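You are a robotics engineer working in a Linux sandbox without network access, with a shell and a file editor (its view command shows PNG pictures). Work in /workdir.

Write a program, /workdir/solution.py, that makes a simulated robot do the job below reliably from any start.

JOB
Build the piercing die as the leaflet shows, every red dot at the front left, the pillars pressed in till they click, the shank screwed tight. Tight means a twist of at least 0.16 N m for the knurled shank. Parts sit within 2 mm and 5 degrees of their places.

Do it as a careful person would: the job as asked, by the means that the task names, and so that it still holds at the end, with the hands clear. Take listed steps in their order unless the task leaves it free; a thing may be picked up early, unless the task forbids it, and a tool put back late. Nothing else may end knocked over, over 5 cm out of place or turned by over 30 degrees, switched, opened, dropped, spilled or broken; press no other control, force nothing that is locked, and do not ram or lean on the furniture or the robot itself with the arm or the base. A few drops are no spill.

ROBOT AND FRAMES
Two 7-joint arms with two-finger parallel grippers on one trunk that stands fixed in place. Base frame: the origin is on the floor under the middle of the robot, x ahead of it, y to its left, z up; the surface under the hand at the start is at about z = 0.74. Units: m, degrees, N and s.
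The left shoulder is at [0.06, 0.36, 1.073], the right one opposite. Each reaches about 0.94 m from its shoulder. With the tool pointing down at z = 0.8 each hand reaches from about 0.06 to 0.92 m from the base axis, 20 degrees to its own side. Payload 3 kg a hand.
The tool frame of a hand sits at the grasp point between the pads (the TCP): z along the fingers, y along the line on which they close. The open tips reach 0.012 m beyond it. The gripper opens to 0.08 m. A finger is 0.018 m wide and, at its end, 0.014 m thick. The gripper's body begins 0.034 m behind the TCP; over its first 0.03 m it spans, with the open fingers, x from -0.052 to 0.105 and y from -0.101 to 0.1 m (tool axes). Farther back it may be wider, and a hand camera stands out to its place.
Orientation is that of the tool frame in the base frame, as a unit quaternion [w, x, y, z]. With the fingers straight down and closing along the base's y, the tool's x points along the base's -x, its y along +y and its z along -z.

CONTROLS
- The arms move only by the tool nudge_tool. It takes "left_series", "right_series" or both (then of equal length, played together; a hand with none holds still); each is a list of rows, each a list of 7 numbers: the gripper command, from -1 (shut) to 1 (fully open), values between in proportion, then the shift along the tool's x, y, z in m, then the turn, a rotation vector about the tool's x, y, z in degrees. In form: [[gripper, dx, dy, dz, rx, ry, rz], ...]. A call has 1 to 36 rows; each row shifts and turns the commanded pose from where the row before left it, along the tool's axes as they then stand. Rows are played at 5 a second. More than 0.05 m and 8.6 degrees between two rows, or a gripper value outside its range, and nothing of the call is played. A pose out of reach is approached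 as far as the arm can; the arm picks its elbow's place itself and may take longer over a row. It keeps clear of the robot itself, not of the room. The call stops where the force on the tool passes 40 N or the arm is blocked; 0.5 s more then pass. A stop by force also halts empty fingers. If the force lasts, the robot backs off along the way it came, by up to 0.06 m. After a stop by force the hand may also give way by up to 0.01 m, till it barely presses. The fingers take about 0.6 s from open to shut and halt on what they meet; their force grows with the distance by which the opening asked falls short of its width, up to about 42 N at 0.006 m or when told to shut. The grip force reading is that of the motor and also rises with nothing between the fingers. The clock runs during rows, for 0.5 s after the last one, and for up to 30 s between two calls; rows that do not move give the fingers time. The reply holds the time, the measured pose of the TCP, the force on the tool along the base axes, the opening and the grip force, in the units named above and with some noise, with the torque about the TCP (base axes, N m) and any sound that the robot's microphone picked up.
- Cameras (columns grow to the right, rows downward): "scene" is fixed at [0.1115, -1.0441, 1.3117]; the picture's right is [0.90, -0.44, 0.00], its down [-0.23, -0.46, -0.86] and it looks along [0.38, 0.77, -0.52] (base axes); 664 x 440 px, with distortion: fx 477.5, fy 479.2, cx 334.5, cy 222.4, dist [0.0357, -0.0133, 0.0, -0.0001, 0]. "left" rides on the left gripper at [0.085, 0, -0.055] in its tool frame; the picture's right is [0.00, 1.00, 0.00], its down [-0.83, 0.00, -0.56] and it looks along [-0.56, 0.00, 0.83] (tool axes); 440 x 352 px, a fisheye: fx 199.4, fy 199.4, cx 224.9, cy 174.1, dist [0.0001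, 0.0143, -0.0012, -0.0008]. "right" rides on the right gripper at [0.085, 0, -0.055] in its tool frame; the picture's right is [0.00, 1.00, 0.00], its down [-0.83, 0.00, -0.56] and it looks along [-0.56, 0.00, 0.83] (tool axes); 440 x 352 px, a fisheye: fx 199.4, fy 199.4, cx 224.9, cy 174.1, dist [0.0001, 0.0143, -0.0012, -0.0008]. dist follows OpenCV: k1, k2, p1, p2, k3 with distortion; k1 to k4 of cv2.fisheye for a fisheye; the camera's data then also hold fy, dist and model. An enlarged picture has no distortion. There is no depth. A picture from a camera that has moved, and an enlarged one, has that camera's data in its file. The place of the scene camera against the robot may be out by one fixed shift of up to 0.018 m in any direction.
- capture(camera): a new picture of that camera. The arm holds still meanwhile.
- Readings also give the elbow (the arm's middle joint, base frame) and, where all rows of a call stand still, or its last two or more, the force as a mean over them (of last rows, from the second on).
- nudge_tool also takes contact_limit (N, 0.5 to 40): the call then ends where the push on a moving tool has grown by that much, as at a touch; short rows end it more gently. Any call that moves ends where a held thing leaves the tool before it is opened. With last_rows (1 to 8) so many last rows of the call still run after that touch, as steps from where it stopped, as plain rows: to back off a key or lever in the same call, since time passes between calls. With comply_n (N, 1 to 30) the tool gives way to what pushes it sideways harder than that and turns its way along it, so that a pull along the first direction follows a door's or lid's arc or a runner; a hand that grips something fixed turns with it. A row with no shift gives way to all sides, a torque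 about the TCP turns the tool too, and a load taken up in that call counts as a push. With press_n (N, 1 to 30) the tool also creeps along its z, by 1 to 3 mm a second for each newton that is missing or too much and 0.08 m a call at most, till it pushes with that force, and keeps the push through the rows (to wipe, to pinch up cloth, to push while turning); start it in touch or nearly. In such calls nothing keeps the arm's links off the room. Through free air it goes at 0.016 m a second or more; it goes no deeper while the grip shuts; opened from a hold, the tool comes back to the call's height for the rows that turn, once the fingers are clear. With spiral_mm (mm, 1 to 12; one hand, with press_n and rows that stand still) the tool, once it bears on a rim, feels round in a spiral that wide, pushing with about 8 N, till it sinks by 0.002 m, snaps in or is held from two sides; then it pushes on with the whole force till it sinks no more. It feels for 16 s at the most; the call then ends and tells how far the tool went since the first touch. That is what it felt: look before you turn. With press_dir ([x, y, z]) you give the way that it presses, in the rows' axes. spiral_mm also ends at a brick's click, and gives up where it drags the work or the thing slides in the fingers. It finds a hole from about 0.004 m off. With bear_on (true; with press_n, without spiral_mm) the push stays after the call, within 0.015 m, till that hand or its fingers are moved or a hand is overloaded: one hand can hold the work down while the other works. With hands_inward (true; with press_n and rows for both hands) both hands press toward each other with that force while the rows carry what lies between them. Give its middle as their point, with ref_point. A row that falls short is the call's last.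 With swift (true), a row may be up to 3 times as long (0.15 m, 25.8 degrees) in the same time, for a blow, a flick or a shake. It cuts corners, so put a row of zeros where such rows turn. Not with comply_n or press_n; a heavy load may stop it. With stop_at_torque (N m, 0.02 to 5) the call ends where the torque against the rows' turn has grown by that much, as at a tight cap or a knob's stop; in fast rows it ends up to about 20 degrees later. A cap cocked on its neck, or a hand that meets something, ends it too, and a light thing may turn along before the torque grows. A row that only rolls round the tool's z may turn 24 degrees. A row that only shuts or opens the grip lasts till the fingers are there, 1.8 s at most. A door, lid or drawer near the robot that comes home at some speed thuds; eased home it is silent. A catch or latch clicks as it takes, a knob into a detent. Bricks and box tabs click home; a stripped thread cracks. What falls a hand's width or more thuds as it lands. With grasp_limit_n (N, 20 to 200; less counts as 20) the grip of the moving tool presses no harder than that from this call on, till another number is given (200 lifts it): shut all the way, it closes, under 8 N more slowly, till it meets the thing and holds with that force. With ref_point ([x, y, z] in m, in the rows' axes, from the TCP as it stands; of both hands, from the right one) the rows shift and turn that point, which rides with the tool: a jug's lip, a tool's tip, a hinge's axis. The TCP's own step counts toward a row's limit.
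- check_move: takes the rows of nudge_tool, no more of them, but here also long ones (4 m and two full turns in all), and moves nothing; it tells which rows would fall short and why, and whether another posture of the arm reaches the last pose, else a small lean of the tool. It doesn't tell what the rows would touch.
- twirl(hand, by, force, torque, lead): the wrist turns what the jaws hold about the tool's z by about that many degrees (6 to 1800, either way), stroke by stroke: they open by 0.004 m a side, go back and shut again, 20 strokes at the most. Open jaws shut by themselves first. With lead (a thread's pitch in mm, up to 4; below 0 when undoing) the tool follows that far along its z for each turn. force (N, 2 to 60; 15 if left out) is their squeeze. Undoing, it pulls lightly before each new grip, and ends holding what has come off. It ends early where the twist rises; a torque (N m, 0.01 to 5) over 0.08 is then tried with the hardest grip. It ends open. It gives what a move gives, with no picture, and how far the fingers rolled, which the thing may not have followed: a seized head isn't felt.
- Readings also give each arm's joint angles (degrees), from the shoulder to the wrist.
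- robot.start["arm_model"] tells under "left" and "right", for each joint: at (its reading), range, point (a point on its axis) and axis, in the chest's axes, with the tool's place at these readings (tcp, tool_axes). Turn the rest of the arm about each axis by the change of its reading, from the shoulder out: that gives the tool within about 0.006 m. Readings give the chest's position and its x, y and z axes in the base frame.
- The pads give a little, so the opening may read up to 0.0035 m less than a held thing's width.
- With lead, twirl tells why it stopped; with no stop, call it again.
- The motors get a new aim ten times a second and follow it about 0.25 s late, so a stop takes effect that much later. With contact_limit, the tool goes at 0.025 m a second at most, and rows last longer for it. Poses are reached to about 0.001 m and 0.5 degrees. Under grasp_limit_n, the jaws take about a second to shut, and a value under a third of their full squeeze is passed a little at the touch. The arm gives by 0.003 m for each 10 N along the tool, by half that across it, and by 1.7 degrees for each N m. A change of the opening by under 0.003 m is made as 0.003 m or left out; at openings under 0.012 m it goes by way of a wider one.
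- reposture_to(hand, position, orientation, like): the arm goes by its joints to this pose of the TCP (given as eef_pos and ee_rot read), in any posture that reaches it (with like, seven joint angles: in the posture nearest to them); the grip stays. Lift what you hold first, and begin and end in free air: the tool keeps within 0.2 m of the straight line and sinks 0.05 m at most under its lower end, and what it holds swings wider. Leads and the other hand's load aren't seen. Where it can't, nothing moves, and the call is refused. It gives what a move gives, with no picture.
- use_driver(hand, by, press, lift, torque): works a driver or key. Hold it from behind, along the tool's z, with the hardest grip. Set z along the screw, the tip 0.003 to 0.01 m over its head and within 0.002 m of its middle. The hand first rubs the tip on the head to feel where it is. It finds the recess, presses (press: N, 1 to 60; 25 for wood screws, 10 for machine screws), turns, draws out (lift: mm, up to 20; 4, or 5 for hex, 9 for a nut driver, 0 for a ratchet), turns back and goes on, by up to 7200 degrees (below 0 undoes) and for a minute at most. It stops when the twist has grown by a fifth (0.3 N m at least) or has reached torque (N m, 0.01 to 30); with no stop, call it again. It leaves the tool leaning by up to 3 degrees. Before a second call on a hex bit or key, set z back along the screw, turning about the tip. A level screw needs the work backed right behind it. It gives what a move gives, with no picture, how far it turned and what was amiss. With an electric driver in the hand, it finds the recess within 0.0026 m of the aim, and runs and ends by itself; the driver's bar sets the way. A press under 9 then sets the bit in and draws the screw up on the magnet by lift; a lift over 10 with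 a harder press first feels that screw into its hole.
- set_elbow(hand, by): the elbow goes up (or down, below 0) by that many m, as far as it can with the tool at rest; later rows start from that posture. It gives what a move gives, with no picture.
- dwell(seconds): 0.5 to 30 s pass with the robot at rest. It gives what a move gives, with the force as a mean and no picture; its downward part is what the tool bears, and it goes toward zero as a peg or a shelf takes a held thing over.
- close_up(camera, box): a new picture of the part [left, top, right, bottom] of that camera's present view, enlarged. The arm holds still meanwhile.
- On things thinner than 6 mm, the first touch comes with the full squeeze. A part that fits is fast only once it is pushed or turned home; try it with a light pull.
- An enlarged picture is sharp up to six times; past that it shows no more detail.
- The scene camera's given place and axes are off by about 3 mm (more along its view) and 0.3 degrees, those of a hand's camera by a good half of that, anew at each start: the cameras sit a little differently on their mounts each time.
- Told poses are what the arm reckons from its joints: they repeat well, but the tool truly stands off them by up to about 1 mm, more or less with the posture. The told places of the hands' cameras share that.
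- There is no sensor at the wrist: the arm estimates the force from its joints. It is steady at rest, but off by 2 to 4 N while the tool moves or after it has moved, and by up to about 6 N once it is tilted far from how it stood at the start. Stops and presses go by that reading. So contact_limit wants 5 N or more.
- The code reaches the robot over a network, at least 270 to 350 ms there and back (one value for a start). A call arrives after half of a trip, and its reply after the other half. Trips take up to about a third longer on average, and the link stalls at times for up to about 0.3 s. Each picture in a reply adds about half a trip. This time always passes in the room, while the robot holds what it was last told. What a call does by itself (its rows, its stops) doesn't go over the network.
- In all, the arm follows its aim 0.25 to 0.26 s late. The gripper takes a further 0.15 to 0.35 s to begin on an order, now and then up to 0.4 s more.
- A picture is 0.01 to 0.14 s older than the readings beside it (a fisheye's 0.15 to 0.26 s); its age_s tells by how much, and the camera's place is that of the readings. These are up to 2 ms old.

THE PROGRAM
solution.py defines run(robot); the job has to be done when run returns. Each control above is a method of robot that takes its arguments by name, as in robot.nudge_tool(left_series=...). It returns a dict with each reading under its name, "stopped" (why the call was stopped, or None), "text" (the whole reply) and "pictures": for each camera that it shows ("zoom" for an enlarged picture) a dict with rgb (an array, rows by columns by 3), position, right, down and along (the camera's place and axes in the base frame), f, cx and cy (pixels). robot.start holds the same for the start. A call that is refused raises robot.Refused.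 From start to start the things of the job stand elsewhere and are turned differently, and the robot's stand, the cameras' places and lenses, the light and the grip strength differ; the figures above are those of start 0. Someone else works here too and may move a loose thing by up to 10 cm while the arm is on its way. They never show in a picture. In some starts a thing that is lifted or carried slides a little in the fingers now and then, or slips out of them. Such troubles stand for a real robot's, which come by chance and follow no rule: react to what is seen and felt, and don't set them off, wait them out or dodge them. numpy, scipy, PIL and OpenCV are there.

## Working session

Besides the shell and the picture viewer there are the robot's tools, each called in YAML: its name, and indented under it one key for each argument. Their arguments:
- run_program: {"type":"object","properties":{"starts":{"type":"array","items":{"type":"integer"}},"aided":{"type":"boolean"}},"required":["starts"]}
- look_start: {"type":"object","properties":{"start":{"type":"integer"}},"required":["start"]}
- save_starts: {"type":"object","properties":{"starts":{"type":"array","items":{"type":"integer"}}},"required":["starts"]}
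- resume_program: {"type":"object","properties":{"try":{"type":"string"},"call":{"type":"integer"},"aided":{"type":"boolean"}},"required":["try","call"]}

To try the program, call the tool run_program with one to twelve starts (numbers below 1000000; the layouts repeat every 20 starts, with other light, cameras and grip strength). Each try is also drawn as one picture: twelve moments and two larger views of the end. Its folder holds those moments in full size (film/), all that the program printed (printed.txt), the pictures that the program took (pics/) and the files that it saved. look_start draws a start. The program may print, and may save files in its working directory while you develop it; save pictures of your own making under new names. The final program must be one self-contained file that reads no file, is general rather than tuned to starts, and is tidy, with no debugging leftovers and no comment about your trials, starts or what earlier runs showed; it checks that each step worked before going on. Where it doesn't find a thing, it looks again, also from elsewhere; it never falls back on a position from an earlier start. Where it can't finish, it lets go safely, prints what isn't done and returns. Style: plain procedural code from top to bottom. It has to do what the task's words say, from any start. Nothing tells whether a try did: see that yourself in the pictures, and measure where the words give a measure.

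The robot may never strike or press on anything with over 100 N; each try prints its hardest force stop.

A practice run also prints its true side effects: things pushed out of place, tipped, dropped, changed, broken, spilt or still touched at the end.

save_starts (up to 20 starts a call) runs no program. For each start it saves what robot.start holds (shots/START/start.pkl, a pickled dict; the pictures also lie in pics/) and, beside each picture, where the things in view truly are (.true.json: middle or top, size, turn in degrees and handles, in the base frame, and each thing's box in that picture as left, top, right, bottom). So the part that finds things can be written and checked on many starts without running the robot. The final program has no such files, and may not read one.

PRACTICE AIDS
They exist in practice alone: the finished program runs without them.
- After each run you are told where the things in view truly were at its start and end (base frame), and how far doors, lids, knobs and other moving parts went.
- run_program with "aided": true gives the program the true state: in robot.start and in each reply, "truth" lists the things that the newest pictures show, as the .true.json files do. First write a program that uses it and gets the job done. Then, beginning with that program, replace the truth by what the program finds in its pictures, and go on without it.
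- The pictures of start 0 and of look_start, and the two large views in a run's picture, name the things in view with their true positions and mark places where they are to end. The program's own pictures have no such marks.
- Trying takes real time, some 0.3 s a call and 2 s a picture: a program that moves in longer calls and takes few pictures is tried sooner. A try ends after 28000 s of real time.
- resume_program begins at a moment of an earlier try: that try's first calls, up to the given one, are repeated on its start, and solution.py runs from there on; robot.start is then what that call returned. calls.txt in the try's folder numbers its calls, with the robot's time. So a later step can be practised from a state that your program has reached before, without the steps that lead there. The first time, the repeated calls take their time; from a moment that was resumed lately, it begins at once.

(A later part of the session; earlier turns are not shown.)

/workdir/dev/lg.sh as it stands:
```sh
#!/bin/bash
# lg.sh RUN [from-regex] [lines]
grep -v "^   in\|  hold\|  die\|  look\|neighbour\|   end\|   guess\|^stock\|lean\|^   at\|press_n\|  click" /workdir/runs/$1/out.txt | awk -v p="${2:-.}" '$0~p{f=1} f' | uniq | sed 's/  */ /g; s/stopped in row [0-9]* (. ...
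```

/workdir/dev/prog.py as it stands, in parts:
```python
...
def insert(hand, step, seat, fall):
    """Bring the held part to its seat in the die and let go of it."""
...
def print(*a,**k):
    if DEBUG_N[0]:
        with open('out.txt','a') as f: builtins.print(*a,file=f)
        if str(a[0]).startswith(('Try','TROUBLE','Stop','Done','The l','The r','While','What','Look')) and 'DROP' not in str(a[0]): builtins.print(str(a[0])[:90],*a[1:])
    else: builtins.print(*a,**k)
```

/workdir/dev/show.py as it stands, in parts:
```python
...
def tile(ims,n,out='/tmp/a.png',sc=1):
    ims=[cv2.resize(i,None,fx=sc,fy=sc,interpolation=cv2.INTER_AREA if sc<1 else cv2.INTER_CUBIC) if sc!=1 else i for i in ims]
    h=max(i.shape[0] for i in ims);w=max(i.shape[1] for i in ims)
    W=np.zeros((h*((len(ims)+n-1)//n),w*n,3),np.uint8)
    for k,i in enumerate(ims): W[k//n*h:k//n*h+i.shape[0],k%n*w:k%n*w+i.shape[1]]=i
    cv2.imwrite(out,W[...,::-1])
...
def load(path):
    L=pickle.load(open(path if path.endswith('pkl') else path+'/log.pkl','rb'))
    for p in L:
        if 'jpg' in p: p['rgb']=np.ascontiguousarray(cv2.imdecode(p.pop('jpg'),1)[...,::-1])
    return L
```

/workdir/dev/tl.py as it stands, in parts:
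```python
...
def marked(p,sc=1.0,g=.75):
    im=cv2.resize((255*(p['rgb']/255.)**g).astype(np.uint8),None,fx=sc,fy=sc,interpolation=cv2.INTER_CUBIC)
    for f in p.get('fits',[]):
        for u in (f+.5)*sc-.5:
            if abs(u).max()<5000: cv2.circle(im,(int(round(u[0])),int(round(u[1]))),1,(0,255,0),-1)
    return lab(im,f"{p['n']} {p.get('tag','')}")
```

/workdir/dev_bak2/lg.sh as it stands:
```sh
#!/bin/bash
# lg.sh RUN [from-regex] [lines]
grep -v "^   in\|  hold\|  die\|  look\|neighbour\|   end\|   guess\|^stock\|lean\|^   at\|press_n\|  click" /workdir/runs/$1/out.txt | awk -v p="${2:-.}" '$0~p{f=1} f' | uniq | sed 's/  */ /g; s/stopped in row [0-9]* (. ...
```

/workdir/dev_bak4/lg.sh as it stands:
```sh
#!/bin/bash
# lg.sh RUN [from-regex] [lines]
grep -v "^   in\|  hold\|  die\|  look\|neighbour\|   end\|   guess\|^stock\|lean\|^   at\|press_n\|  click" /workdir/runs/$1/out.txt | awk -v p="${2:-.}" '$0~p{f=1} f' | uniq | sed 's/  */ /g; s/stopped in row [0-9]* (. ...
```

run_program:
  starts: [508,512,514,506,510,500,516]

```text
start 508: the program ran to its end; ended at 3220 s after 1400 calls; force stops 1, the hardest at 41 N; side effects: none; picture: runs/036_start508/film.png
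truly, at the start (base frame, m): dowel middle [0.515, 0.163, 0.775], turned -90.0 degrees; stop collar middle [0.612, 0.122, 0.755], turned 162.0 degrees; pillar spring middle [0.263, -0.394, 0.756], turned 2.0 degrees; dowel middle [0.515, 0.117, 0.775], turned -90.0 degrees; stop collar middle [0.447, 0.099, 0.755], turned -19.0 degrees; pillar spring middle [0.503, -0.542, 0.756], turned 93.0 degrees; small die button middle [0.367, 0.032, 0.753], turned 121.0 degrees; small punch middle [0.271, -0.342, 0.768], turned -2.0 degrees; medium die button middle [0.365, -0.528, 0.753], turned 129.0 degrees; medium punch middle [0.57, -0.052, 0.768], turned 34.0 degrees; large die button middle [0.613, -0.272, 0.753], turned 176.0 degrees; large punch middle [0.264, -0.506, 0.768], turned 174.0 degrees; die block middle [0.313, -0.099, 0.748], turned -91.0 degrees; stripper plate middle [0.66, 0.311, 0.744], turned 97.0 degrees; punch plate middle [0.32, -0.34, 0.745], turned -90.0 degrees; upper die shoe middle [0.44, -0.328, 0.756], turned -94.0 degrees
truly, at the end (base frame, m): dowel middle [0.486, -0.136, 0.766], turned 58.0 degrees; stop collar middle [0.475, -0.165, 0.779], turned 177.0 degrees; pillar spring middle [0.474, -0.166, 0.818], turned 110.0 degrees; dowel middle [0.46, -0.046, 0.766], turned -102.0 degrees; stop collar middle [0.475, -0.014, 0.779], turned -19.0 degrees; pillar spring middle [0.475, -0.014, 0.818], turned -163.0 degrees; small die button middle [0.475, -0.066, 0.777], turned -158.0 degrees; small punch middle [0.475, -0.066, 0.826], turned -52.0 degrees; medium punch middle [0.475, -0.09, 0.826], turned -60.0 degrees; large die button middle [0.475, -0.115, 0.777], turned 129.0 degrees; large punch middle [0.475, -0.115, 0.826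], turned -66.0 degrees; die block middle [0.475, -0.09, 0.772], turned -90.0 degrees; stripper plate middle [0.475, -0.09, 0.798], turned -90.0 degrees; punch plate middle [0.475, -0.09, 0.839], turned -90.0 degrees; upper die shoe middle [0.475, -0.09, 0.86], turned -90.0 degrees; guide pillar middle [0.475, -0.166, 0.811], turned -119.0 degrees
Trying again, as the small button is not in its place.
Trying again, as the spring is not in its place.
Trying again, as the left hand was stopped on its way: stopped in row 1 (left hand): the a
Trying again, as the medium punch is not in its place.
Trying again, as there is no way to grip the shank.
Trying again, as there is no way to grip the shank.
Trying again, as there is no way to grip the shank.
Trying again, as there is no way to grip the shank.
Trying again, as there is no way to grip the shank.
Trying again, as there is no way to grip the shank.
TROUBLE the shank could not be brought to its place
Done 3219.7

start 512: the program ran to its end; ended at 2132 s after 1029 calls; force stops 0; side effects: none; picture: runs/036_start512/film.png
truly, at the start (base frame, m): dowel middle [0.715, 0.063, 0.775], turned -90.0 degrees; stop collar middle [0.642, -0.021, 0.755], turned -122.0 degrees; pillar spring middle [0.808, -0.643, 0.756], turned -130.0 degrees; dowel middle [0.715, 0.017, 0.775], turned -90.0 degrees; stop collar middle [0.816, 0.203, 0.755], turned 84.0 degrees; pillar spring middle [0.564, -0.27, 0.756], turned -148.0 degrees; small die button middle [0.469, -0.114, 0.753], turned -137.0 degrees; small punch middle [0.833, -0.238, 0.768], turned 8.0 degrees; medium die button middle [0.48, -0.324, 0.753], turned 54.0 degrees; medium punch middle [0.593, -0.22, 0.768], turned -89.0 degrees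; large die button middle [0.794, -0.03, 0.753], turned 161.0 degrees; large punch middle [0.787, -0.466, 0.768], turned 118.0 degrees; die block middle [0.561, -0.121, 0.748], turned 102.0 degrees; stripper plate middle [0.669, 0.328, 0.744], turned -167.0 degrees; punch plate middle [0.519, -0.469, 0.745], turned -99.0 degrees; upper die shoe middle [0.613, -0.574, 0.756], turned -97.0 degrees
truly, at the end (base frame, m): dowel middle [0.686, -0.236, 0.766], turned -119.0 degrees; stop collar middle [0.675, -0.114, 0.779], turned -167.0 degrees; pillar spring middle [0.675, -0.267, 0.818], turned -99.0 degrees; dowel middle [0.66, -0.146, 0.766], turned 126.0 degrees; stop collar middle [0.675, -0.266, 0.779], turned -97.0 degrees; pillar spring middle [0.675, -0.115, 0.818], turned -163.0 degrees; small die button middle [0.675, -0.166, 0.777], turned -168.0 degrees; small punch middle [0.675, -0.166, 0.825], turned 21.0 degrees; medium punch middle [0.675, -0.19, 0.826], turned 2.0 degrees; large die button middle [0.675, -0.215, 0.777], turned -108.0 degrees; large punch middle [0.675, -0.215, 0.826], turned -123.0 degrees; die block middle [0.675, -0.19, 0.772], turned -90.0 degrees; stripper plate middle [0.675, -0.19, 0.798], turned -90.0 degrees; punch plate middle [0.675, -0.19, 0.839], turned -90.0 degrees; upper die shoe middle [0.675, -0.19, 0.86], turned -90.0 degrees; guide pillar middle [0.675, -0.114, 0.811], turned -89.0 degrees
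Trying again, as the collar is not where it was.
Trying again, as the shank is not where it was.
Trying again, as the shank is not where it was.
Trying again, as the shank is not where it was.
Trying again, as the shank is not where it was.
Trying again, as the shank is not where it was.
Trying again, as the shank is not where it was.
TROUBLE the shank could not be brought to its place
Done 2132.3

start 514: the program ran to its end; ended at 2719 s after 1125 calls; force stops 0; side effects: none; picture: runs/036_start514/film.png
truly, at the start (base frame, m): dowel middle [0.665, 0.113, 0.775], turned -90.0 degrees; stop collar middle [0.446, 0.276, 0.755], turned 57.0 degrees; pillar spring middle [0.449, -0.456, 0.756], turned -84.0 degrees; dowel middle [0.665, 0.067, 0.775], turned -90.0 degrees; stop collar middle [0.586, 0.234, 0.755], turned -60.0 degrees; pillar spring middle [0.488, -0.549, 0.756], turned 98.0 degrees; small die button middle [0.744, -0.066, 0.753], turned -139.0 degrees; small punch middle [0.664, -0.587, 0.768], turned -134.0 degrees; medium die button middle [0.494, -0.449, 0.753], turned -173.0 degrees; medium punch middle [0.711, -0.557, 0.768], turned 138.0 degrees; large die button middle [0.418, -0.331, 0.753], turned 0.0 degrees; large punch middle [0.596, -0.572, 0.768], turned 34.0 degrees; die block middle [0.568, 0.127, 0.748], turned -76.0 degrees; stripper plate middle [0.459, 0.087, 0.744], turned 89.0 degrees; punch plate middle [0.486, -0.281, 0.745], turned -92.0 degrees; upper die shoe middle [0.576, -0.393, 0.756], turned -101.0 degrees
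truly, at the end (base frame, m): dowel middle [0.636, -0.186, 0.766], turned -15.0 degrees; stop collar middle [0.625, -0.064, 0.779], turned 26.0 degrees; pillar spring middle [0.624, -0.217, 0.818], turned -54.0 degrees; dowel middle [0.61, -0.096, 0.766], turned -91.0 degrees; stop collar middle [0.625, -0.216, 0.779], turned -87.0 degrees; pillar spring middle [0.624, -0.064, 0.818], turned 159.0 degrees; small die button middle [0.625, -0.117, 0.777], turned -108.0 degrees; small punch middle [0.697, -0.547, 0.746], turned 115.0 degrees; medium punch middle [0.625, -0.14, 0.826], turned 168.0 degrees; large die button middle [0.625, -0.165, 0.777], turned 92.0 degrees; large punch middle [0.632, -0.449, 0.748], turned 7.0 degrees; die block middle [0.625, -0.14, 0.772], turned -90.0 degrees; stripper plate middle [0.625, -0.14, 0.798], turned -90.0 degrees; punch plate middle [0.625, -0.14, 0.839], turned -90.0 degrees; upper die shoe middle [0.625, -0.14, 0.86], turned -90.0 degrees; guide pillar middle [0.625, -0.216, 0.811], turned -121.0 degrees
Trying again, as the small button is not in its place.
Trying again, as the medium button is not where it was.
What was taken for the collar is the spring.
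Trying again, as the parts were mixed up.
Trying again, as there is no way to grip the small punch.
Trying again, as there is no way to grip the small punch.
Trying again, as there is no way to grip the small punch.
Trying again, as there is no way to grip the small punch.
Trying again, as there is no way to grip the small punch.
Trying again, as there is no way to grip the small punch.
TROUBLE the small punch could not be brought to its place
Trying again, as there is no way to grip the large punch.
Trying again, as there is no way to grip the large punch.
Trying again, as there is no way to grip the large punch.
Trying again, as there is no way to grip the large punch.
Trying again, as there is no way to grip the large punch.
Trying again, as there is no way to grip the large punch.
TROUBLE the large punch could not be brought to its place
Done 2708.9

start 506: the program ran to its end; ended at 2319 s after 1074 calls; force stops 1, the hardest at 44 N; side effects: none; picture: runs/036_start506/film.png
truly, at the start (base frame, m): dowel middle [0.565, -0.037, 0.775], turned -90.0 degrees; stop collar middle [0.426, -0.267, 0.755], turned 137.0 degrees; pillar spring middle [0.36, -0.346, 0.756], turned 151.0 degrees; dowel middle [0.565, -0.083, 0.775], turned -90.0 degrees; stop collar middle [0.652, 0.136, 0.755], turned 143.0 degrees; pillar spring middle [0.644, -0.72, 0.756], turned -135.0 degrees; small die button middle [0.314, -0.255, 0.753], turned -104.0 degrees; small punch middle [0.512, -0.675, 0.768], turned 32.0 degrees; medium die button middle [0.612, -0.508, 0.753], turned -85.0 degrees; medium punch middle [0.629, -0.783, 0.768], turned 102.0 degrees; large die button middle [0.342, -0.033, 0.753], turned 130.0 degrees; large punch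 middle [0.354, -0.747, 0.768], turned 29.0 degrees; die block middle [0.451, -0.095, 0.748], turned -16.0 degrees; stripper plate middle [0.399, 0.066, 0.744], turned 154.0 degrees; punch plate middle [0.377, -0.604, 0.745], turned 86.0 degrees; upper die shoe middle [0.474, -0.541, 0.756], turned -99.0 degrees
truly, at the end (base frame, m): dowel middle [0.536, -0.336, 0.766], turned 153.0 degrees; stop collar middle [0.525, -0.214, 0.779], turned 137.0 degrees; pillar spring middle [0.524, -0.366, 0.818], turned 166.0 degrees; dowel middle [0.51, -0.246, 0.766], turned -106.0 degrees; stop collar middle [0.525, -0.366, 0.779], turned -20.0 degrees; pillar spring middle [0.526, -0.214, 0.818], turned -45.0 degrees; small die button middle [0.525, -0.266, 0.777], turned -92.0 degrees; medium die button middle [0.525, -0.29, 0.777], turned 5.0 degrees; medium punch middle [0.525, -0.289, 0.825], turned -138.0 degrees; large die button middle [0.525, -0.315, 0.777], turned 175.0 degrees; large punch middle [0.525, -0.315, 0.825], turned 175.0 degrees; die block middle [0.525, -0.29, 0.772], turned -90.0 degrees; stripper plate middle [0.525, -0.289, 0.798], turned -90.0 degrees; punch plate middle [0.525, -0.29, 0.839], turned -90.0 degrees; upper die shoe middle [0.525, -0.29, 0.86], turned -90.0 degrees; guide pillar middle [0.525, -0.366, 0.811], turned 95.0 degrees
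Trying again, as the die block is not where it was.
Trying again, as the die block slipped out of the right hand.
Trying again, as the pillar did not go in.
Trying again, as the pillar is not where it was.
Done 2311.2

start 510: the program ran to its end; ended at 3807 s after 1600 calls; force stops 0; side effects: none; picture: runs/036_start510/film.png
truly, at the start (base frame, m): dowel middle [0.665, 0.013, 0.775], turned -90.0 degrees; stop collar middle [0.551, 0.164, 0.755], turned -78.0 degrees; pillar spring middle [0.573, -0.791, 0.756], turned -131.0 degrees; dowel middle [0.665, -0.033, 0.775], turned -90.0 degrees; stop collar middle [0.615, 0.102, 0.755], turned 30.0 degrees; pillar spring middle [0.419, -0.571, 0.756], turned -145.0 degrees; small die button middle [0.538, -0.338, 0.753], turned -4.0 degrees; small punch middle [0.565, -0.606, 0.768], turned 128.0 degrees; medium die button middle [0.53, -0.187, 0.753], turned -127.0 degrees; medium punch middle [0.542, -0.265, 0.768], turned 30.0 degrees; large die button middle [0.726, -0.236, 0.753], turned -150.0 degrees; large punch middle [0.763, -0.284, 0.768], turned 32.0 degrees; die block middle [0.591, -0.038, 0.748], turned 107.0 degrees; stripper plate middle [0.483, 0.008, 0.744], turned -83.0 degrees; punch plate middle [0.444, -0.349, 0.745], turned -73.0 degrees; upper die shoe middle [0.562, -0.477, 0.756], turned -79.0 degrees
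truly, at the end (base frame, m): dowel middle [0.61, -0.196, 0.766], turned -15.0 degrees; stop collar middle [0.625, -0.164, 0.779], turned -109.0 degrees; pillar spring middle [0.625, -0.164, 0.818], turned -70.0 degrees; dowel middle [0.637, -0.286, 0.766], turned 97.0 degrees; stop collar middle [0.625, -0.316, 0.779], turned 31.0 degrees; pillar spring middle [0.625, -0.316, 0.818], turned 6.0 degrees; small die button middle [0.625, -0.216, 0.777], turned -19.0 degrees; small punch middle [0.625, -0.216, 0.826], turned -156.0 degrees; medium die button middle [0.626, -0.24, 0.777], turned -7.0 degrees; medium punch middle [0.625, -0.24, 0.826], turned -34.0 degrees; large die button middle [0.626, -0.265, 0.777], turned -45.0 degrees; large punch middle [0.625, -0.265, 0.826], turned -65.0 degrees; die block middle [0.625, -0.24, 0.772], turned -89.0 degrees; stripper plate middle [0.625, -0.24, 0.798], turned -90.0 degrees; punch plate middle [0.625, -0.24, 0.839], turned -90.0 degrees; upper die shoe middle [0.515, -0.354, 0.767], turned -59.0 degrees
Trying again, as the stripper plate did not go home.
Trying again, as the medium punch has been moved.
Trying again, as the stripper plate is not where it was.
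Trying again, as there is no way to grip the punch plate.
Trying again, as there is no way to grip the punch plate.
Trying again, as the medium punch is not where it was.
Trying again, as the large punch is not in its place.
Trying again, as the upper shoe slipped out of the right hand.
TROUBLE the upper shoe could not be brought to its place
Done 3806.9

start 500: the program ran to its end; ended at 2488 s after 1125 calls; force stops 0; side effects: none; picture: runs/036_start500/film.png
truly, at the start (base frame, m): dowel middle [0.565, 0.013, 0.775], turned -90.0 degrees; stop collar middle [0.423, 0.256, 0.755], turned 135.0 degrees; pillar spring middle [0.63, -0.477, 0.756], turned -127.0 degrees; dowel middle [0.565, -0.033, 0.775], turned -90.0 degrees; stop collar middle [0.392, -0.059, 0.755], turned 1.0 degrees; pillar spring middle [0.43, -0.678, 0.756], turned 24.0 degrees; small die button middle [0.387, -0.338, 0.753], turned -46.0 degrees; small punch middle [0.598, -0.692, 0.768], turned -162.0 degrees; medium die button middle [0.342, -0.349, 0.753], turned 123.0 degrees; medium punch middle [0.518, -0.39, 0.768], turned 0.0 degrees; large die button middle [0.321, -0.561, 0.753], turned -2.0 degrees; large punch middle [0.322, -0.263, 0.768], turned -40.0 degrees; die block middle [0.376, -0.145, 0.748], turned -164.0 degrees; stripper plate middle [0.377, 0.058, 0.744], turned 139.0 degrees; punch plate middle [0.385, -0.494, 0.745], turned -85.0 degrees; upper die shoe middle [0.462, -0.488, 0.756], turned -90.0 degrees
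truly, at the end (base frame, m): dowel middle [0.536, -0.286, 0.766], turned -12.0 degrees; stop collar middle [0.525, -0.164, 0.779], turned 105.0 degrees; pillar spring middle [0.525, -0.163, 0.818], turned -76.0 degrees; dowel middle [0.51, -0.196, 0.766], turned -107.0 degrees; stop collar middle [0.525, -0.315, 0.779], turned -45.0 degrees; pillar spring middle [0.526, -0.315, 0.818], turned 97.0 degrees; small punch middle [0.525, -0.216, 0.825], turned -98.0 degrees; medium punch middle [0.525, -0.24, 0.825], turned 45.0 degrees; large punch middle [0.525, -0.265, 0.825], turned 116.0 degrees; die block middle [0.525, -0.24, 0.772], turned -90.0 degrees; stripper plate middle [0.525, -0.24, 0.798], turned -90.0 degrees; punch plate middle [0.525, -0.24, 0.839], turned -90.0 degrees; upper die shoe middle [0.525, -0.24, 0.86], turned -90.0 degrees; guide pillar middle [0.525, -0.164, 0.811], turned -102.0 degrees; guide pillar middle [0.525, -0.316, 0.811], turned -135.0 degrees; knurled shank middle [0.525, -0.24, 0.892], turned 51.0 degrees
Trying again, as the pillar is not in its place.
Trying again, as the stripper plate slipped out of the left hand.
Trying again, as the punch plate is not in its place.
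The right arm keeps its posture: it found no way there; nothing moved
Trying again, as the shank slipped out of the right hand.
Done 2479.2

start 516: the program ran to its end; ended at 2385 s after 1047 calls; force stops 0; side effects: none; picture: runs/036_start516/film.png
truly, at the start (base frame, m): dowel middle [0.565, 0.163, 0.775], turned -90.0 degrees; stop collar middle [0.33, -0.046, 0.755], turned 170.0 degrees; pillar spring middle [0.375, -0.517, 0.756], turned 29.0 degrees; dowel middle [0.565, 0.117, 0.775], turned -90.0 degrees; stop collar middle [0.643, 0.077, 0.755], turned 141.0 degrees; pillar spring middle [0.442, -0.535, 0.756], turned 55.0 degrees; small die button middle [0.396, 0.11, 0.753], turned -84.0 degrees; small punch middle [0.524, -0.237, 0.768], turned 174.0 degrees; medium die button middle [0.423, -0.212, 0.753], turned -20.0 degrees; medium punch middle [0.606, -0.441, 0.768], turned -137.0 degrees; large die button middle [0.399, -0.141, 0.753], turned -7.0 degrees; large punch middle [0.62, -0.239, 0.768], turned -13.0 degrees; die block middle [0.617, 0.402, 0.748], turned 166.0 degrees; stripper plate middle [0.436, 0.256, 0.744], turned -135.0 degrees; punch plate middle [0.358, -0.378, 0.745], turned -102.0 degrees; upper die shoe middle [0.472, -0.366, 0.756], turned -85.0 degrees
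truly, at the end (base frame, m): dowel middle [0.51, -0.046, 0.766], turned -75.0 degrees; stop collar middle [0.525, -0.014, 0.779], turned 152.0 degrees; pillar spring middle [0.526, -0.166, 0.818], turned 104.0 degrees; dowel middle [0.536, -0.136, 0.766], turned 84.0 degrees; stop collar middle [0.525, -0.166, 0.779], turned 169.0 degrees; pillar spring middle [0.525, -0.015, 0.818], turned 114.0 degrees; small die button middle [0.525, -0.066, 0.777], turned -110.0 degrees; small punch middle [0.525, -0.066, 0.826], turned 115.0 degrees; medium die button middle [0.525, -0.09, 0.777], turned -52.0 degrees; medium punch middle [0.525, -0.09, 0.825], turned -4.0 degrees; large die button middle [0.525, -0.114, 0.777], turned 68.0 degrees; large punch middle [0.525, -0.115, 0.825], turned 62.0 degrees; die block middle [0.525, -0.09, 0.772], turned -90.0 degrees; stripper plate middle [0.525, -0.09, 0.798], turned -90.0 degrees; punch plate middle [0.525, -0.09, 0.839], turned -90.0 degrees; upper die shoe middle [0.525, -0.09, 0.86], turned -90.0 degrees
Trying again, as the medium button is not where it was.
Trying again, as the collar is not in its place.
Done 2375.8
```

```bash
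cd /workdir/dev; for r in 508 512 514 506 510 500 516; do echo $r drops $(grep -c DROPPED ../runs/036_start$r/out.txt); done; echo == 512; ./lg.sh 036_start512 "take shank" 22 170; echo == 508; ./lg.sh 036_start508 "take shank" 14 170; grep -B4 -A6 "left hand was stopped" ../runs/036_start508/out.txt | cut -c1-250
```

```text
508 drops 9
512 drops 7
514 drops 5
506 drops 7
510 drops 7
500 drops 9
516 drops 8
== 512
take shank right cost 0.1 grip [ 0. 0. 36.] pitch -0 yaw -15 gap 48 t=1813 pic 281
put ('shank', 0, 0, 125.5, 137) right 15 0.0 1829.5 284
DROPPED shank [ 721.31 -364.64 822.96 0.08 0.01 0.23]
Trying again, as DROP shank.
 inspect [ 716. -551. 784.] 0.03 1857.1
 inspect [ 622. -396. 755.] 0.49 1893.1
 search shank 0.49 [ 626.91 -393.44 734.65 0.73 -0.76 0.9 ] 
take shank right cost 0.0 grip [ 0. 0. 36.] pitch -0 yaw 16 gap 48 t=1893 pic 292
Trying again, as the shank is not where it was.
 reposture right [-39. -30. 0. 144. 0. 66. -39.] [-37. -30. -1. 144. -1. 66. -38.] [-0.95 -0.73 -0.55 0.11 0. 0.23] 1921.8 None
 inspect [ 716. -551. 784.] 0.03 1931.0
 inspect [ 627. -394. 755.] 0.48 1942.6
 search shank 0.48 [ 626.53 -393.76 734.84 0.33 -0. 1.4 ] 
take shank right cost 0.0 grip [ 0. 0. 36.] pitch -0 yaw 16 gap 48 t=1943 pic 302
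Trying again, as the shank is not where it was.
 inspect [ 716. -551. 784.] 0.02 1964.2
 inspect [ 627. -394. 755.] 0.48 1975.8
 search shank 0.48 [ 626.95 -393.62 735.08 0.36 -0.78 2.56] 
take shank right cost 0.0 grip [ 0. 0. 36.] pitch -0 yaw 18 gap 48 t=1976 pic 311
Trying again, as the shank is not where it was.
 inspect [ 716. -551. 784.] 0.03 1997.5
 inspect [ 627. -394. 755.] 0.49 2009.2
== 508
take shank right cost 0.1 grip [ 0. 0. 36.] pitch -0 yaw -15 gap 48 t=2366 pic 327
put ('shank', 0, 0, 125.5, 137) right 30 0.0 2386.5 330
DROPPED shank [ 535.25 -335.22 781.98 -0.36 0.13 -1.26]
Trying again, as DROP shank.
 inspect [ 516. -449. 784.] 0.03 2414.2
 reposture right [-39. -30. -0. 144. 0. 66. -39.] [-38. -30. -1. 144. -1. 66. -38.] [-1.06 -0.97 -0.01 0.34 0. -0. ] 2429.3 None
 inspect [ 848. -254. 755.] 0.43 2454.4
 inspect [ 476. -154. 817.] 0.54 2466.7
 search shank 0.54 [ 479.99 -185.91 752.57 0.2 85.08 -0.22] 
Trying again, as there is no way to grip the shank.
 inspect [ 476. -154. 817.] 0.36 2539.7
 inspect [ 476. -116. 795.] 0.4 2562.2
 inspect [ 476. -111. 817.] 0.41 2577.6
 inspect [ 476. -154. 859.] 0.56 2593.6
  hold 0.69 [ 0.15  0.03 -0.15 -0.   -0.02  0.04] 0.0084
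  reposture right [ 57. -22.  -5. 153.  45.  28. -95.] [ 57. -22.  -6. 153.  45.  27. -95.] [ 0.42 -0.58 -0.25  0.2   0.02  0.02] 1976.7 None
      1988.3 left {} err [-0.6 -5.5 -4.1] [-0.1  0.1  0. ] F [0.4, 3.1, 1.4] T [-0.08, -0.13, -0.18] w 0.0172 q [-65  57  60 170 -32 -11 -74] stopped in row 7 (left hand): the arm was blocked (arm near  {}
      1989.7 left {} err [ -26.7 -486.8 -249.6] [ 43.1 -42.7  82.4] F [-1.1, 2.6, 1.3] T [0.07, -0.25, 0.0] w 0.0172 q [-65  57  60 170 -32 -11 -74] stopped in row 1 (left hand): the arm was blocked (arm near  {}
Trying again, as the left hand was stopped on its way: stopped in row 1 (left hand): the arm was blocked (arm near the robot's body); the commanded pose is now the measured one.
   at 1989.7 pic 273 []
put ('small punch', -24, 0, 58, 104) right 35 0.004 1996.1 273
  hold 0.58 [ 0.01  0.14 -0.35  0.17 -0.42  0.  ] 0.0148
  die 0.58 [ 0.66 -0.22  0.54  0.    0.    0.  ]
  hold 0.57 [ 0.19  0.   -0.11  0.06 -0.09  0.  ] 0.0148
  die 0.47 [ 0.59 -0.42  0.46  0.    0.   -0.12]
```

```bash
cd /workdir/dev; echo == 514; ./lg.sh 036_start514 "take small punch" 400 170 | grep -v "inspect\|reposture\|size" | grep -A3 "take\|TROUBLE" | head -40; echo == 510;  ./lg.sh 036_start510 "take upper shoe" 30 170; echo; ./lg.sh 036_start510 "take stripper" 50 150 | grep -v "inspect\|reposture\|size"
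```

```text
== 514
take small punch right cost 0.7 grip [ 0. 0. 50.] pitch -0 yaw -15 gap 34 t=1679 pic 309
put ('small punch', -24, 0, 58, 104) right 45 0.01 1697.0 313
DROPPED small punch [ 688.18 -467.18 827.69 -0.51 -0.05 -0.12]
Trying again, as DROP small punch.
--
TROUBLE the small punch could not be brought to its place
 search small punch 0.7 [ 720.44 -532.69 743.01 103.17 28.5 -115.04] 
take medium punch right cost 0.6 grip [ 0. 0. 50.] pitch -0 yaw -15 gap 36 t=1971 pic 348
put ('medium punch', 0, 0, 58, 104) right 15 0.01 1995.3 352
 after medium punch 0.58 [ 0.22 -0.38 -0.34]
take large punch right cost 0.9 grip [ 0. 0. 50.] pitch -0 yaw -15 gap 38 t=2036 pic 358
put ('large punch', 25, 0, 58, 104) right 90 0.01 2054.1 362
DROPPED large punch [ 637.59 -441.35 788.47 0.16 0.03 19.92]
Trying again, as DROP large punch.
--
TROUBLE the large punch could not be brought to its place
 search large punch 0.74 [ 635.19 -476.85 745.01 -70.16 61.02 78.23] 
take upper shoe right cost 1.2 grip [ 0. 0. 20.] pitch -0 yaw 79 gap 72 t=2484 pic 421
 dot [ True True] [ 0.32 -0.21]
put ('upper shoe', 0, 0, 104, 136) right 90 0.0 2507.6 425
 after upper shoe 0.62 [-0.06 0.28 0.13]
take shank right cost 0.1 grip [ 0. 0. 36.] pitch -0 yaw -15 gap 48 t=2545 pic 431
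put ('shank', 0, 0, 125.5, 137) right 15 0.0 2568.3 435
 twirl : 0.1 | fingers rolled: 990.0 | strokes: 7 [ 624.29 -139.84 903.52] [-1.9 -1.7 0. ]
 twirl : 0.0 | fingers rolled: 425.0 | strokes: 5 | stopped: the twist at the wrist rose to the torque asked for [ 624.09 -139.94 903.12] [-1.1 1.3 0.8]
== 510
take upper shoe right cost 0.4 grip [ 0. 0. 20.] pitch -0 yaw 101 gap 72 t=3141 pic 425
 dot [ True True] [ 0.38 -0.22]
put ('upper shoe', 0, 0, 104, 136) right 90 0.0 3162.0 428
 3166.6 right {} err [ -12.6 -103.6 -5.9] [ 0. 0.3 -4.6] F [0.2, 0.7, 0.0] w 0.0315 q [-28 16 29 126 -12 41 -84]  the held thing left the tool {}
Trying again, as the upper shoe slipped out of the right hand.
 inspect [ 833. -417. 762.] 0.23 3193.9
 inspect [ 501. -348. 772.] 0.11 3214.9
 inspect [ 465. -281. 762.] 0.15 3266.2
 inspect [ 831. -417. 762.] 0.23 3283.2
 inspect [ 508. -350. 772.] 0.11 3294.8
 inspect [ 509. -350. 772.] 0.11 3377.5
 inspect [ 831. -414. 762.] 0.23 3474.3
 inspect [ 507. -346. 772.] 0.11 3486.1
 search upper shoe 0.23 [ 610.79 -343.21 892.13 -0.2 -0.24 -85.02] 
 inspect [ 833. -417. 762.] 0.24 3506.1
 inspect [ 502. -348. 772.] 0.11 3517.6
 inspect [ 466. -281. 762.] 0.15 3550.9
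 inspect [ 831. -417. 762.] 0.23 3567.7
 inspect [ 508. -350. 772.] 0.12 3579.3
 inspect [ 831. -416. 762.] 0.23 3673.8
 inspect [ 509. -350. 772.] 0.12 3685.5
 inspect [ 831. -414. 762.] 0.22 3788.1
 inspect [ 507. -346. 772.] 0.11 3799.7
 search upper shoe 0.24 [ 610.79 -343.21 892.13 -0.2 -0.24 -85.02] 
TROUBLE the upper shoe could not be brought to its place
Done 3806.9

take stripper plate right cost 2.3 grip [22. 0. 13.] pitch -0 yaw 96 gap 68 t=1144 pic 188
 dot [ True True] [ 0.42 -0.08]
put ('stripper plate', 0, 0, 54, 136) right 90 0.0 1161.9 191
DROPPED stripper plate [ 618.51 -222.43 898.12 0.16 0. -89.09]
 after stripper plate 0.41 [ 0.39 0.51 -6.85]
 1185.7 right {'contact_limit': 12} err [ 0.7 -1.8 10.6] [0.4 0.8 0.3] F [-0.6, -0.5, 1.7] w 0.0 q [-21 34 32 120 -32 35 -57]  F changed by as much as
 tamp 2.6 False
 1193.9 right {'contact_limit': 12} err [ 0.3 -0.7 10.5] [-0.1 0.6 0.3] F [-2.7, -1.1, 2.8] w 0.0 q [-20 33 31 120 -32 35 -57]  F changed by as much a
 tamp 2.5 False
 1202.0 right {'contact_limit': 12} err [ 0. 0.2 11.1] [-0.1 0.4 0.3] F [-0.6, 0.3, 1.7] w 0.0 q [-20 33 31 120 -32 35 -57]  F changed by as much as w
 tamp 3.1 False
Trying again, as the stripper plate did not go home.
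take stripper plate right cost 3.7 grip [22. 0. 13.] pitch -0 yaw 90 gap 68 t=1207 pic 193
 dot [ True True] [ 0.01 -0.2 ]
Trying again, as the medium punch has been moved.
 search medium punch 0.42 [ 445.53 -269.55 752.63 -0.15 98.1 0.28] 
take stripper plate right cost 3.7 grip [22. 0. 13.] pitch -0 yaw 90 gap 68 t=1420 pic 226
 dot [ True True] [ 0.01 -0.2 ]
Trying again, as the stripper plate is not where it was.
 search stripper plate 0.64 [ 487.45 -188.43 744.56 -5.99 2.98 -69.31] 
take stripper plate right cost 4.4 grip [11. 0. 15.] pitch 16 yaw 111 gap 61 t=1462 pic 233
 dot [ True True] [ 0.4 -0.08]
put ('stripper plate', 0, 0, 54, 136) right 90 0.002 1484.3 237
 after stripper plate 0.68 [ 0.3 0.01 -0.01]
take spring right cost 1.2 grip [ 0. 0. 22.] pitch -0 yaw -45 gap 48 t=1535 pic 243
 ripple 85 0.434
put ('spring', -76, 0, 62, 136) right 16 0.02 1557.1 246
 after spring 0.33 [ 1.74 -0.6 -2.82]
take spring right cost 1.4 grip [ 0. 0. 22.] pitch -0 yaw -30 gap 48 t=1608 pic 252
 ripple 85 0.387
put ('spring', 76, 0, 62, 136) right 1 0.02 1628.2 256
DROPPED spring [ 571.1 -424.26 834.73 -0. 0.09 -9.75]
Trying again, as DROP spring.
 search spring 0.48 [ 539.24 -444.1 777. -93.87 49.3 93.87] 
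take spring right cost 2.1 grip [-1. 0. 8.] pitch -90 yaw -55 gap 48 t=1649 pic 261
 ripple 85 0.485
hand over right [483.41 -70. 820. -94.15 94.15 49.01] [ 0. 0. 35. 180. -0. -0.] 1668.2
set down spring [513.41 90.5 740. -0. 0. 150. ] 1706.2
```

```bash
cd /workdir/dev; cat > /tmp/v4.py <<'E'
import sys; sys.path.insert(0,'/workdir/dev')
from tl import *
ims=[]
for run,ts in (('036_start508',(2454.4,2466.7)),('036_start512',(1893.1,)),('036_start510',(3214.9,3193.9)),('036_start514',(1800,2200))):
    L=pickle.load(open(f'/workdir/runs/{run}/log.pkl','rb'))
    I=[p for p in L if str(p.get('tag')).startswith('inspect')]
    for t in ts:
        p=min(I,key=lambda p:abs(p['time']-t)); p['rgb']=np.ascontiguousarray(cv2.imdecode(p['jpg'],1)[...,::-1]); ims.append(cv2.resize(marked(p),(380,380))); print(run,p['n'],p['time'])
im=cv2.imread('/workdir/runs/036_start508/film.png')[600:,:620,::-1]; ims.append(cv2.resize(im,(380,380)))
tile(ims,4)
E
python3 /tmp/v4.py; ./lg.sh 036_start508 "DROPPED shank" 70 120 | grep "search\|inspect" | awk '{print}' | tail -42 | tr '\n' ';' | cut -c1-1500
```

```text
036_start508 345 2454.4
036_start508 348 2466.7
036_start512 291 1893.1
036_start510 435 3214.9
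036_start510 432 3193.9
036_start514 327 1799.3
036_start514 378 2174.5
 inspect [ 516. -449. 784.] 0.03 2414.2; inspect [ 848. -254. 755.] 0.43 2454.4; inspect [ 476. -154. 817.] 0.54 2466.7; search shank 0.54 [ 479.99 -185.91 752.57 0.2 85.08 -0.22] ; inspect [ 476. -154. 817.] 0.36 2539.7; inspect [ 476. -116. 795.] 0.4 2562.2; inspect [ 476. -111. 817.] 0.41 2577.6; inspect [ 476. -154. 859.] 0.56 2593.6; search shank 0.56 [ 479.89 -186.11 753.33 0.09 84.29 -0.12] ; inspect [ 476. -154. 817.] 0.38 2651.1; inspect [ 476. -116. 795.] 0.4 2666.1; inspect [ 476. -111. 817.] 0.22 2681.4; inspect [ 476. -154. 859.] 0.29 2705.8; inspect [ 476. -111. 859.] 0.36 2720.7; inspect [476. -64. 795.] 0.4 2744.4; inspect [476. -69. 817.] 0.39 2759.1; inspect [ 476. -154. 817.] 0.59 2863.9; search shank 0.59 [ 480.15 -185.87 752.41 0.1 84.05 -0.25] ; inspect [ 476. -154. 817.] 0.39 2926.4; inspect [ 476. -116. 795.] 0.39 2948.9; inspect [ 476. -111. 817.] 0.32 2964.0; inspect [ 476. -154. 859.] 0.47 2979.3; inspect [ 476. -111. 859.] 0.39 2993.6; inspect [476. -64. 795.] 0.33 3017.4; inspect [476. -69. 817.] 0.23 3032.1; search shank 0.47 [ 479.91 -185.6 752.8 -0.37 84.3 0.28] ; inspect [ 476. -154. 817.] 0.5 3078.9; search shank 0.5 [ 490.46 -148.41 752.01 69.27 69.31 -69.25] ; inspect [ 476. -154. 817.] 0.28 3140.7; inspect [ 476. -116. 795.] 0.41 3155.7; inspect [ 476. -111. 817.] 0.17 3170.5; inspect [ 476. -154. 859.] 0.52 3193.7; search shank 0.52 [ 480.02 -185.11 752.75 0.1 84.38 -0.22] ;
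```

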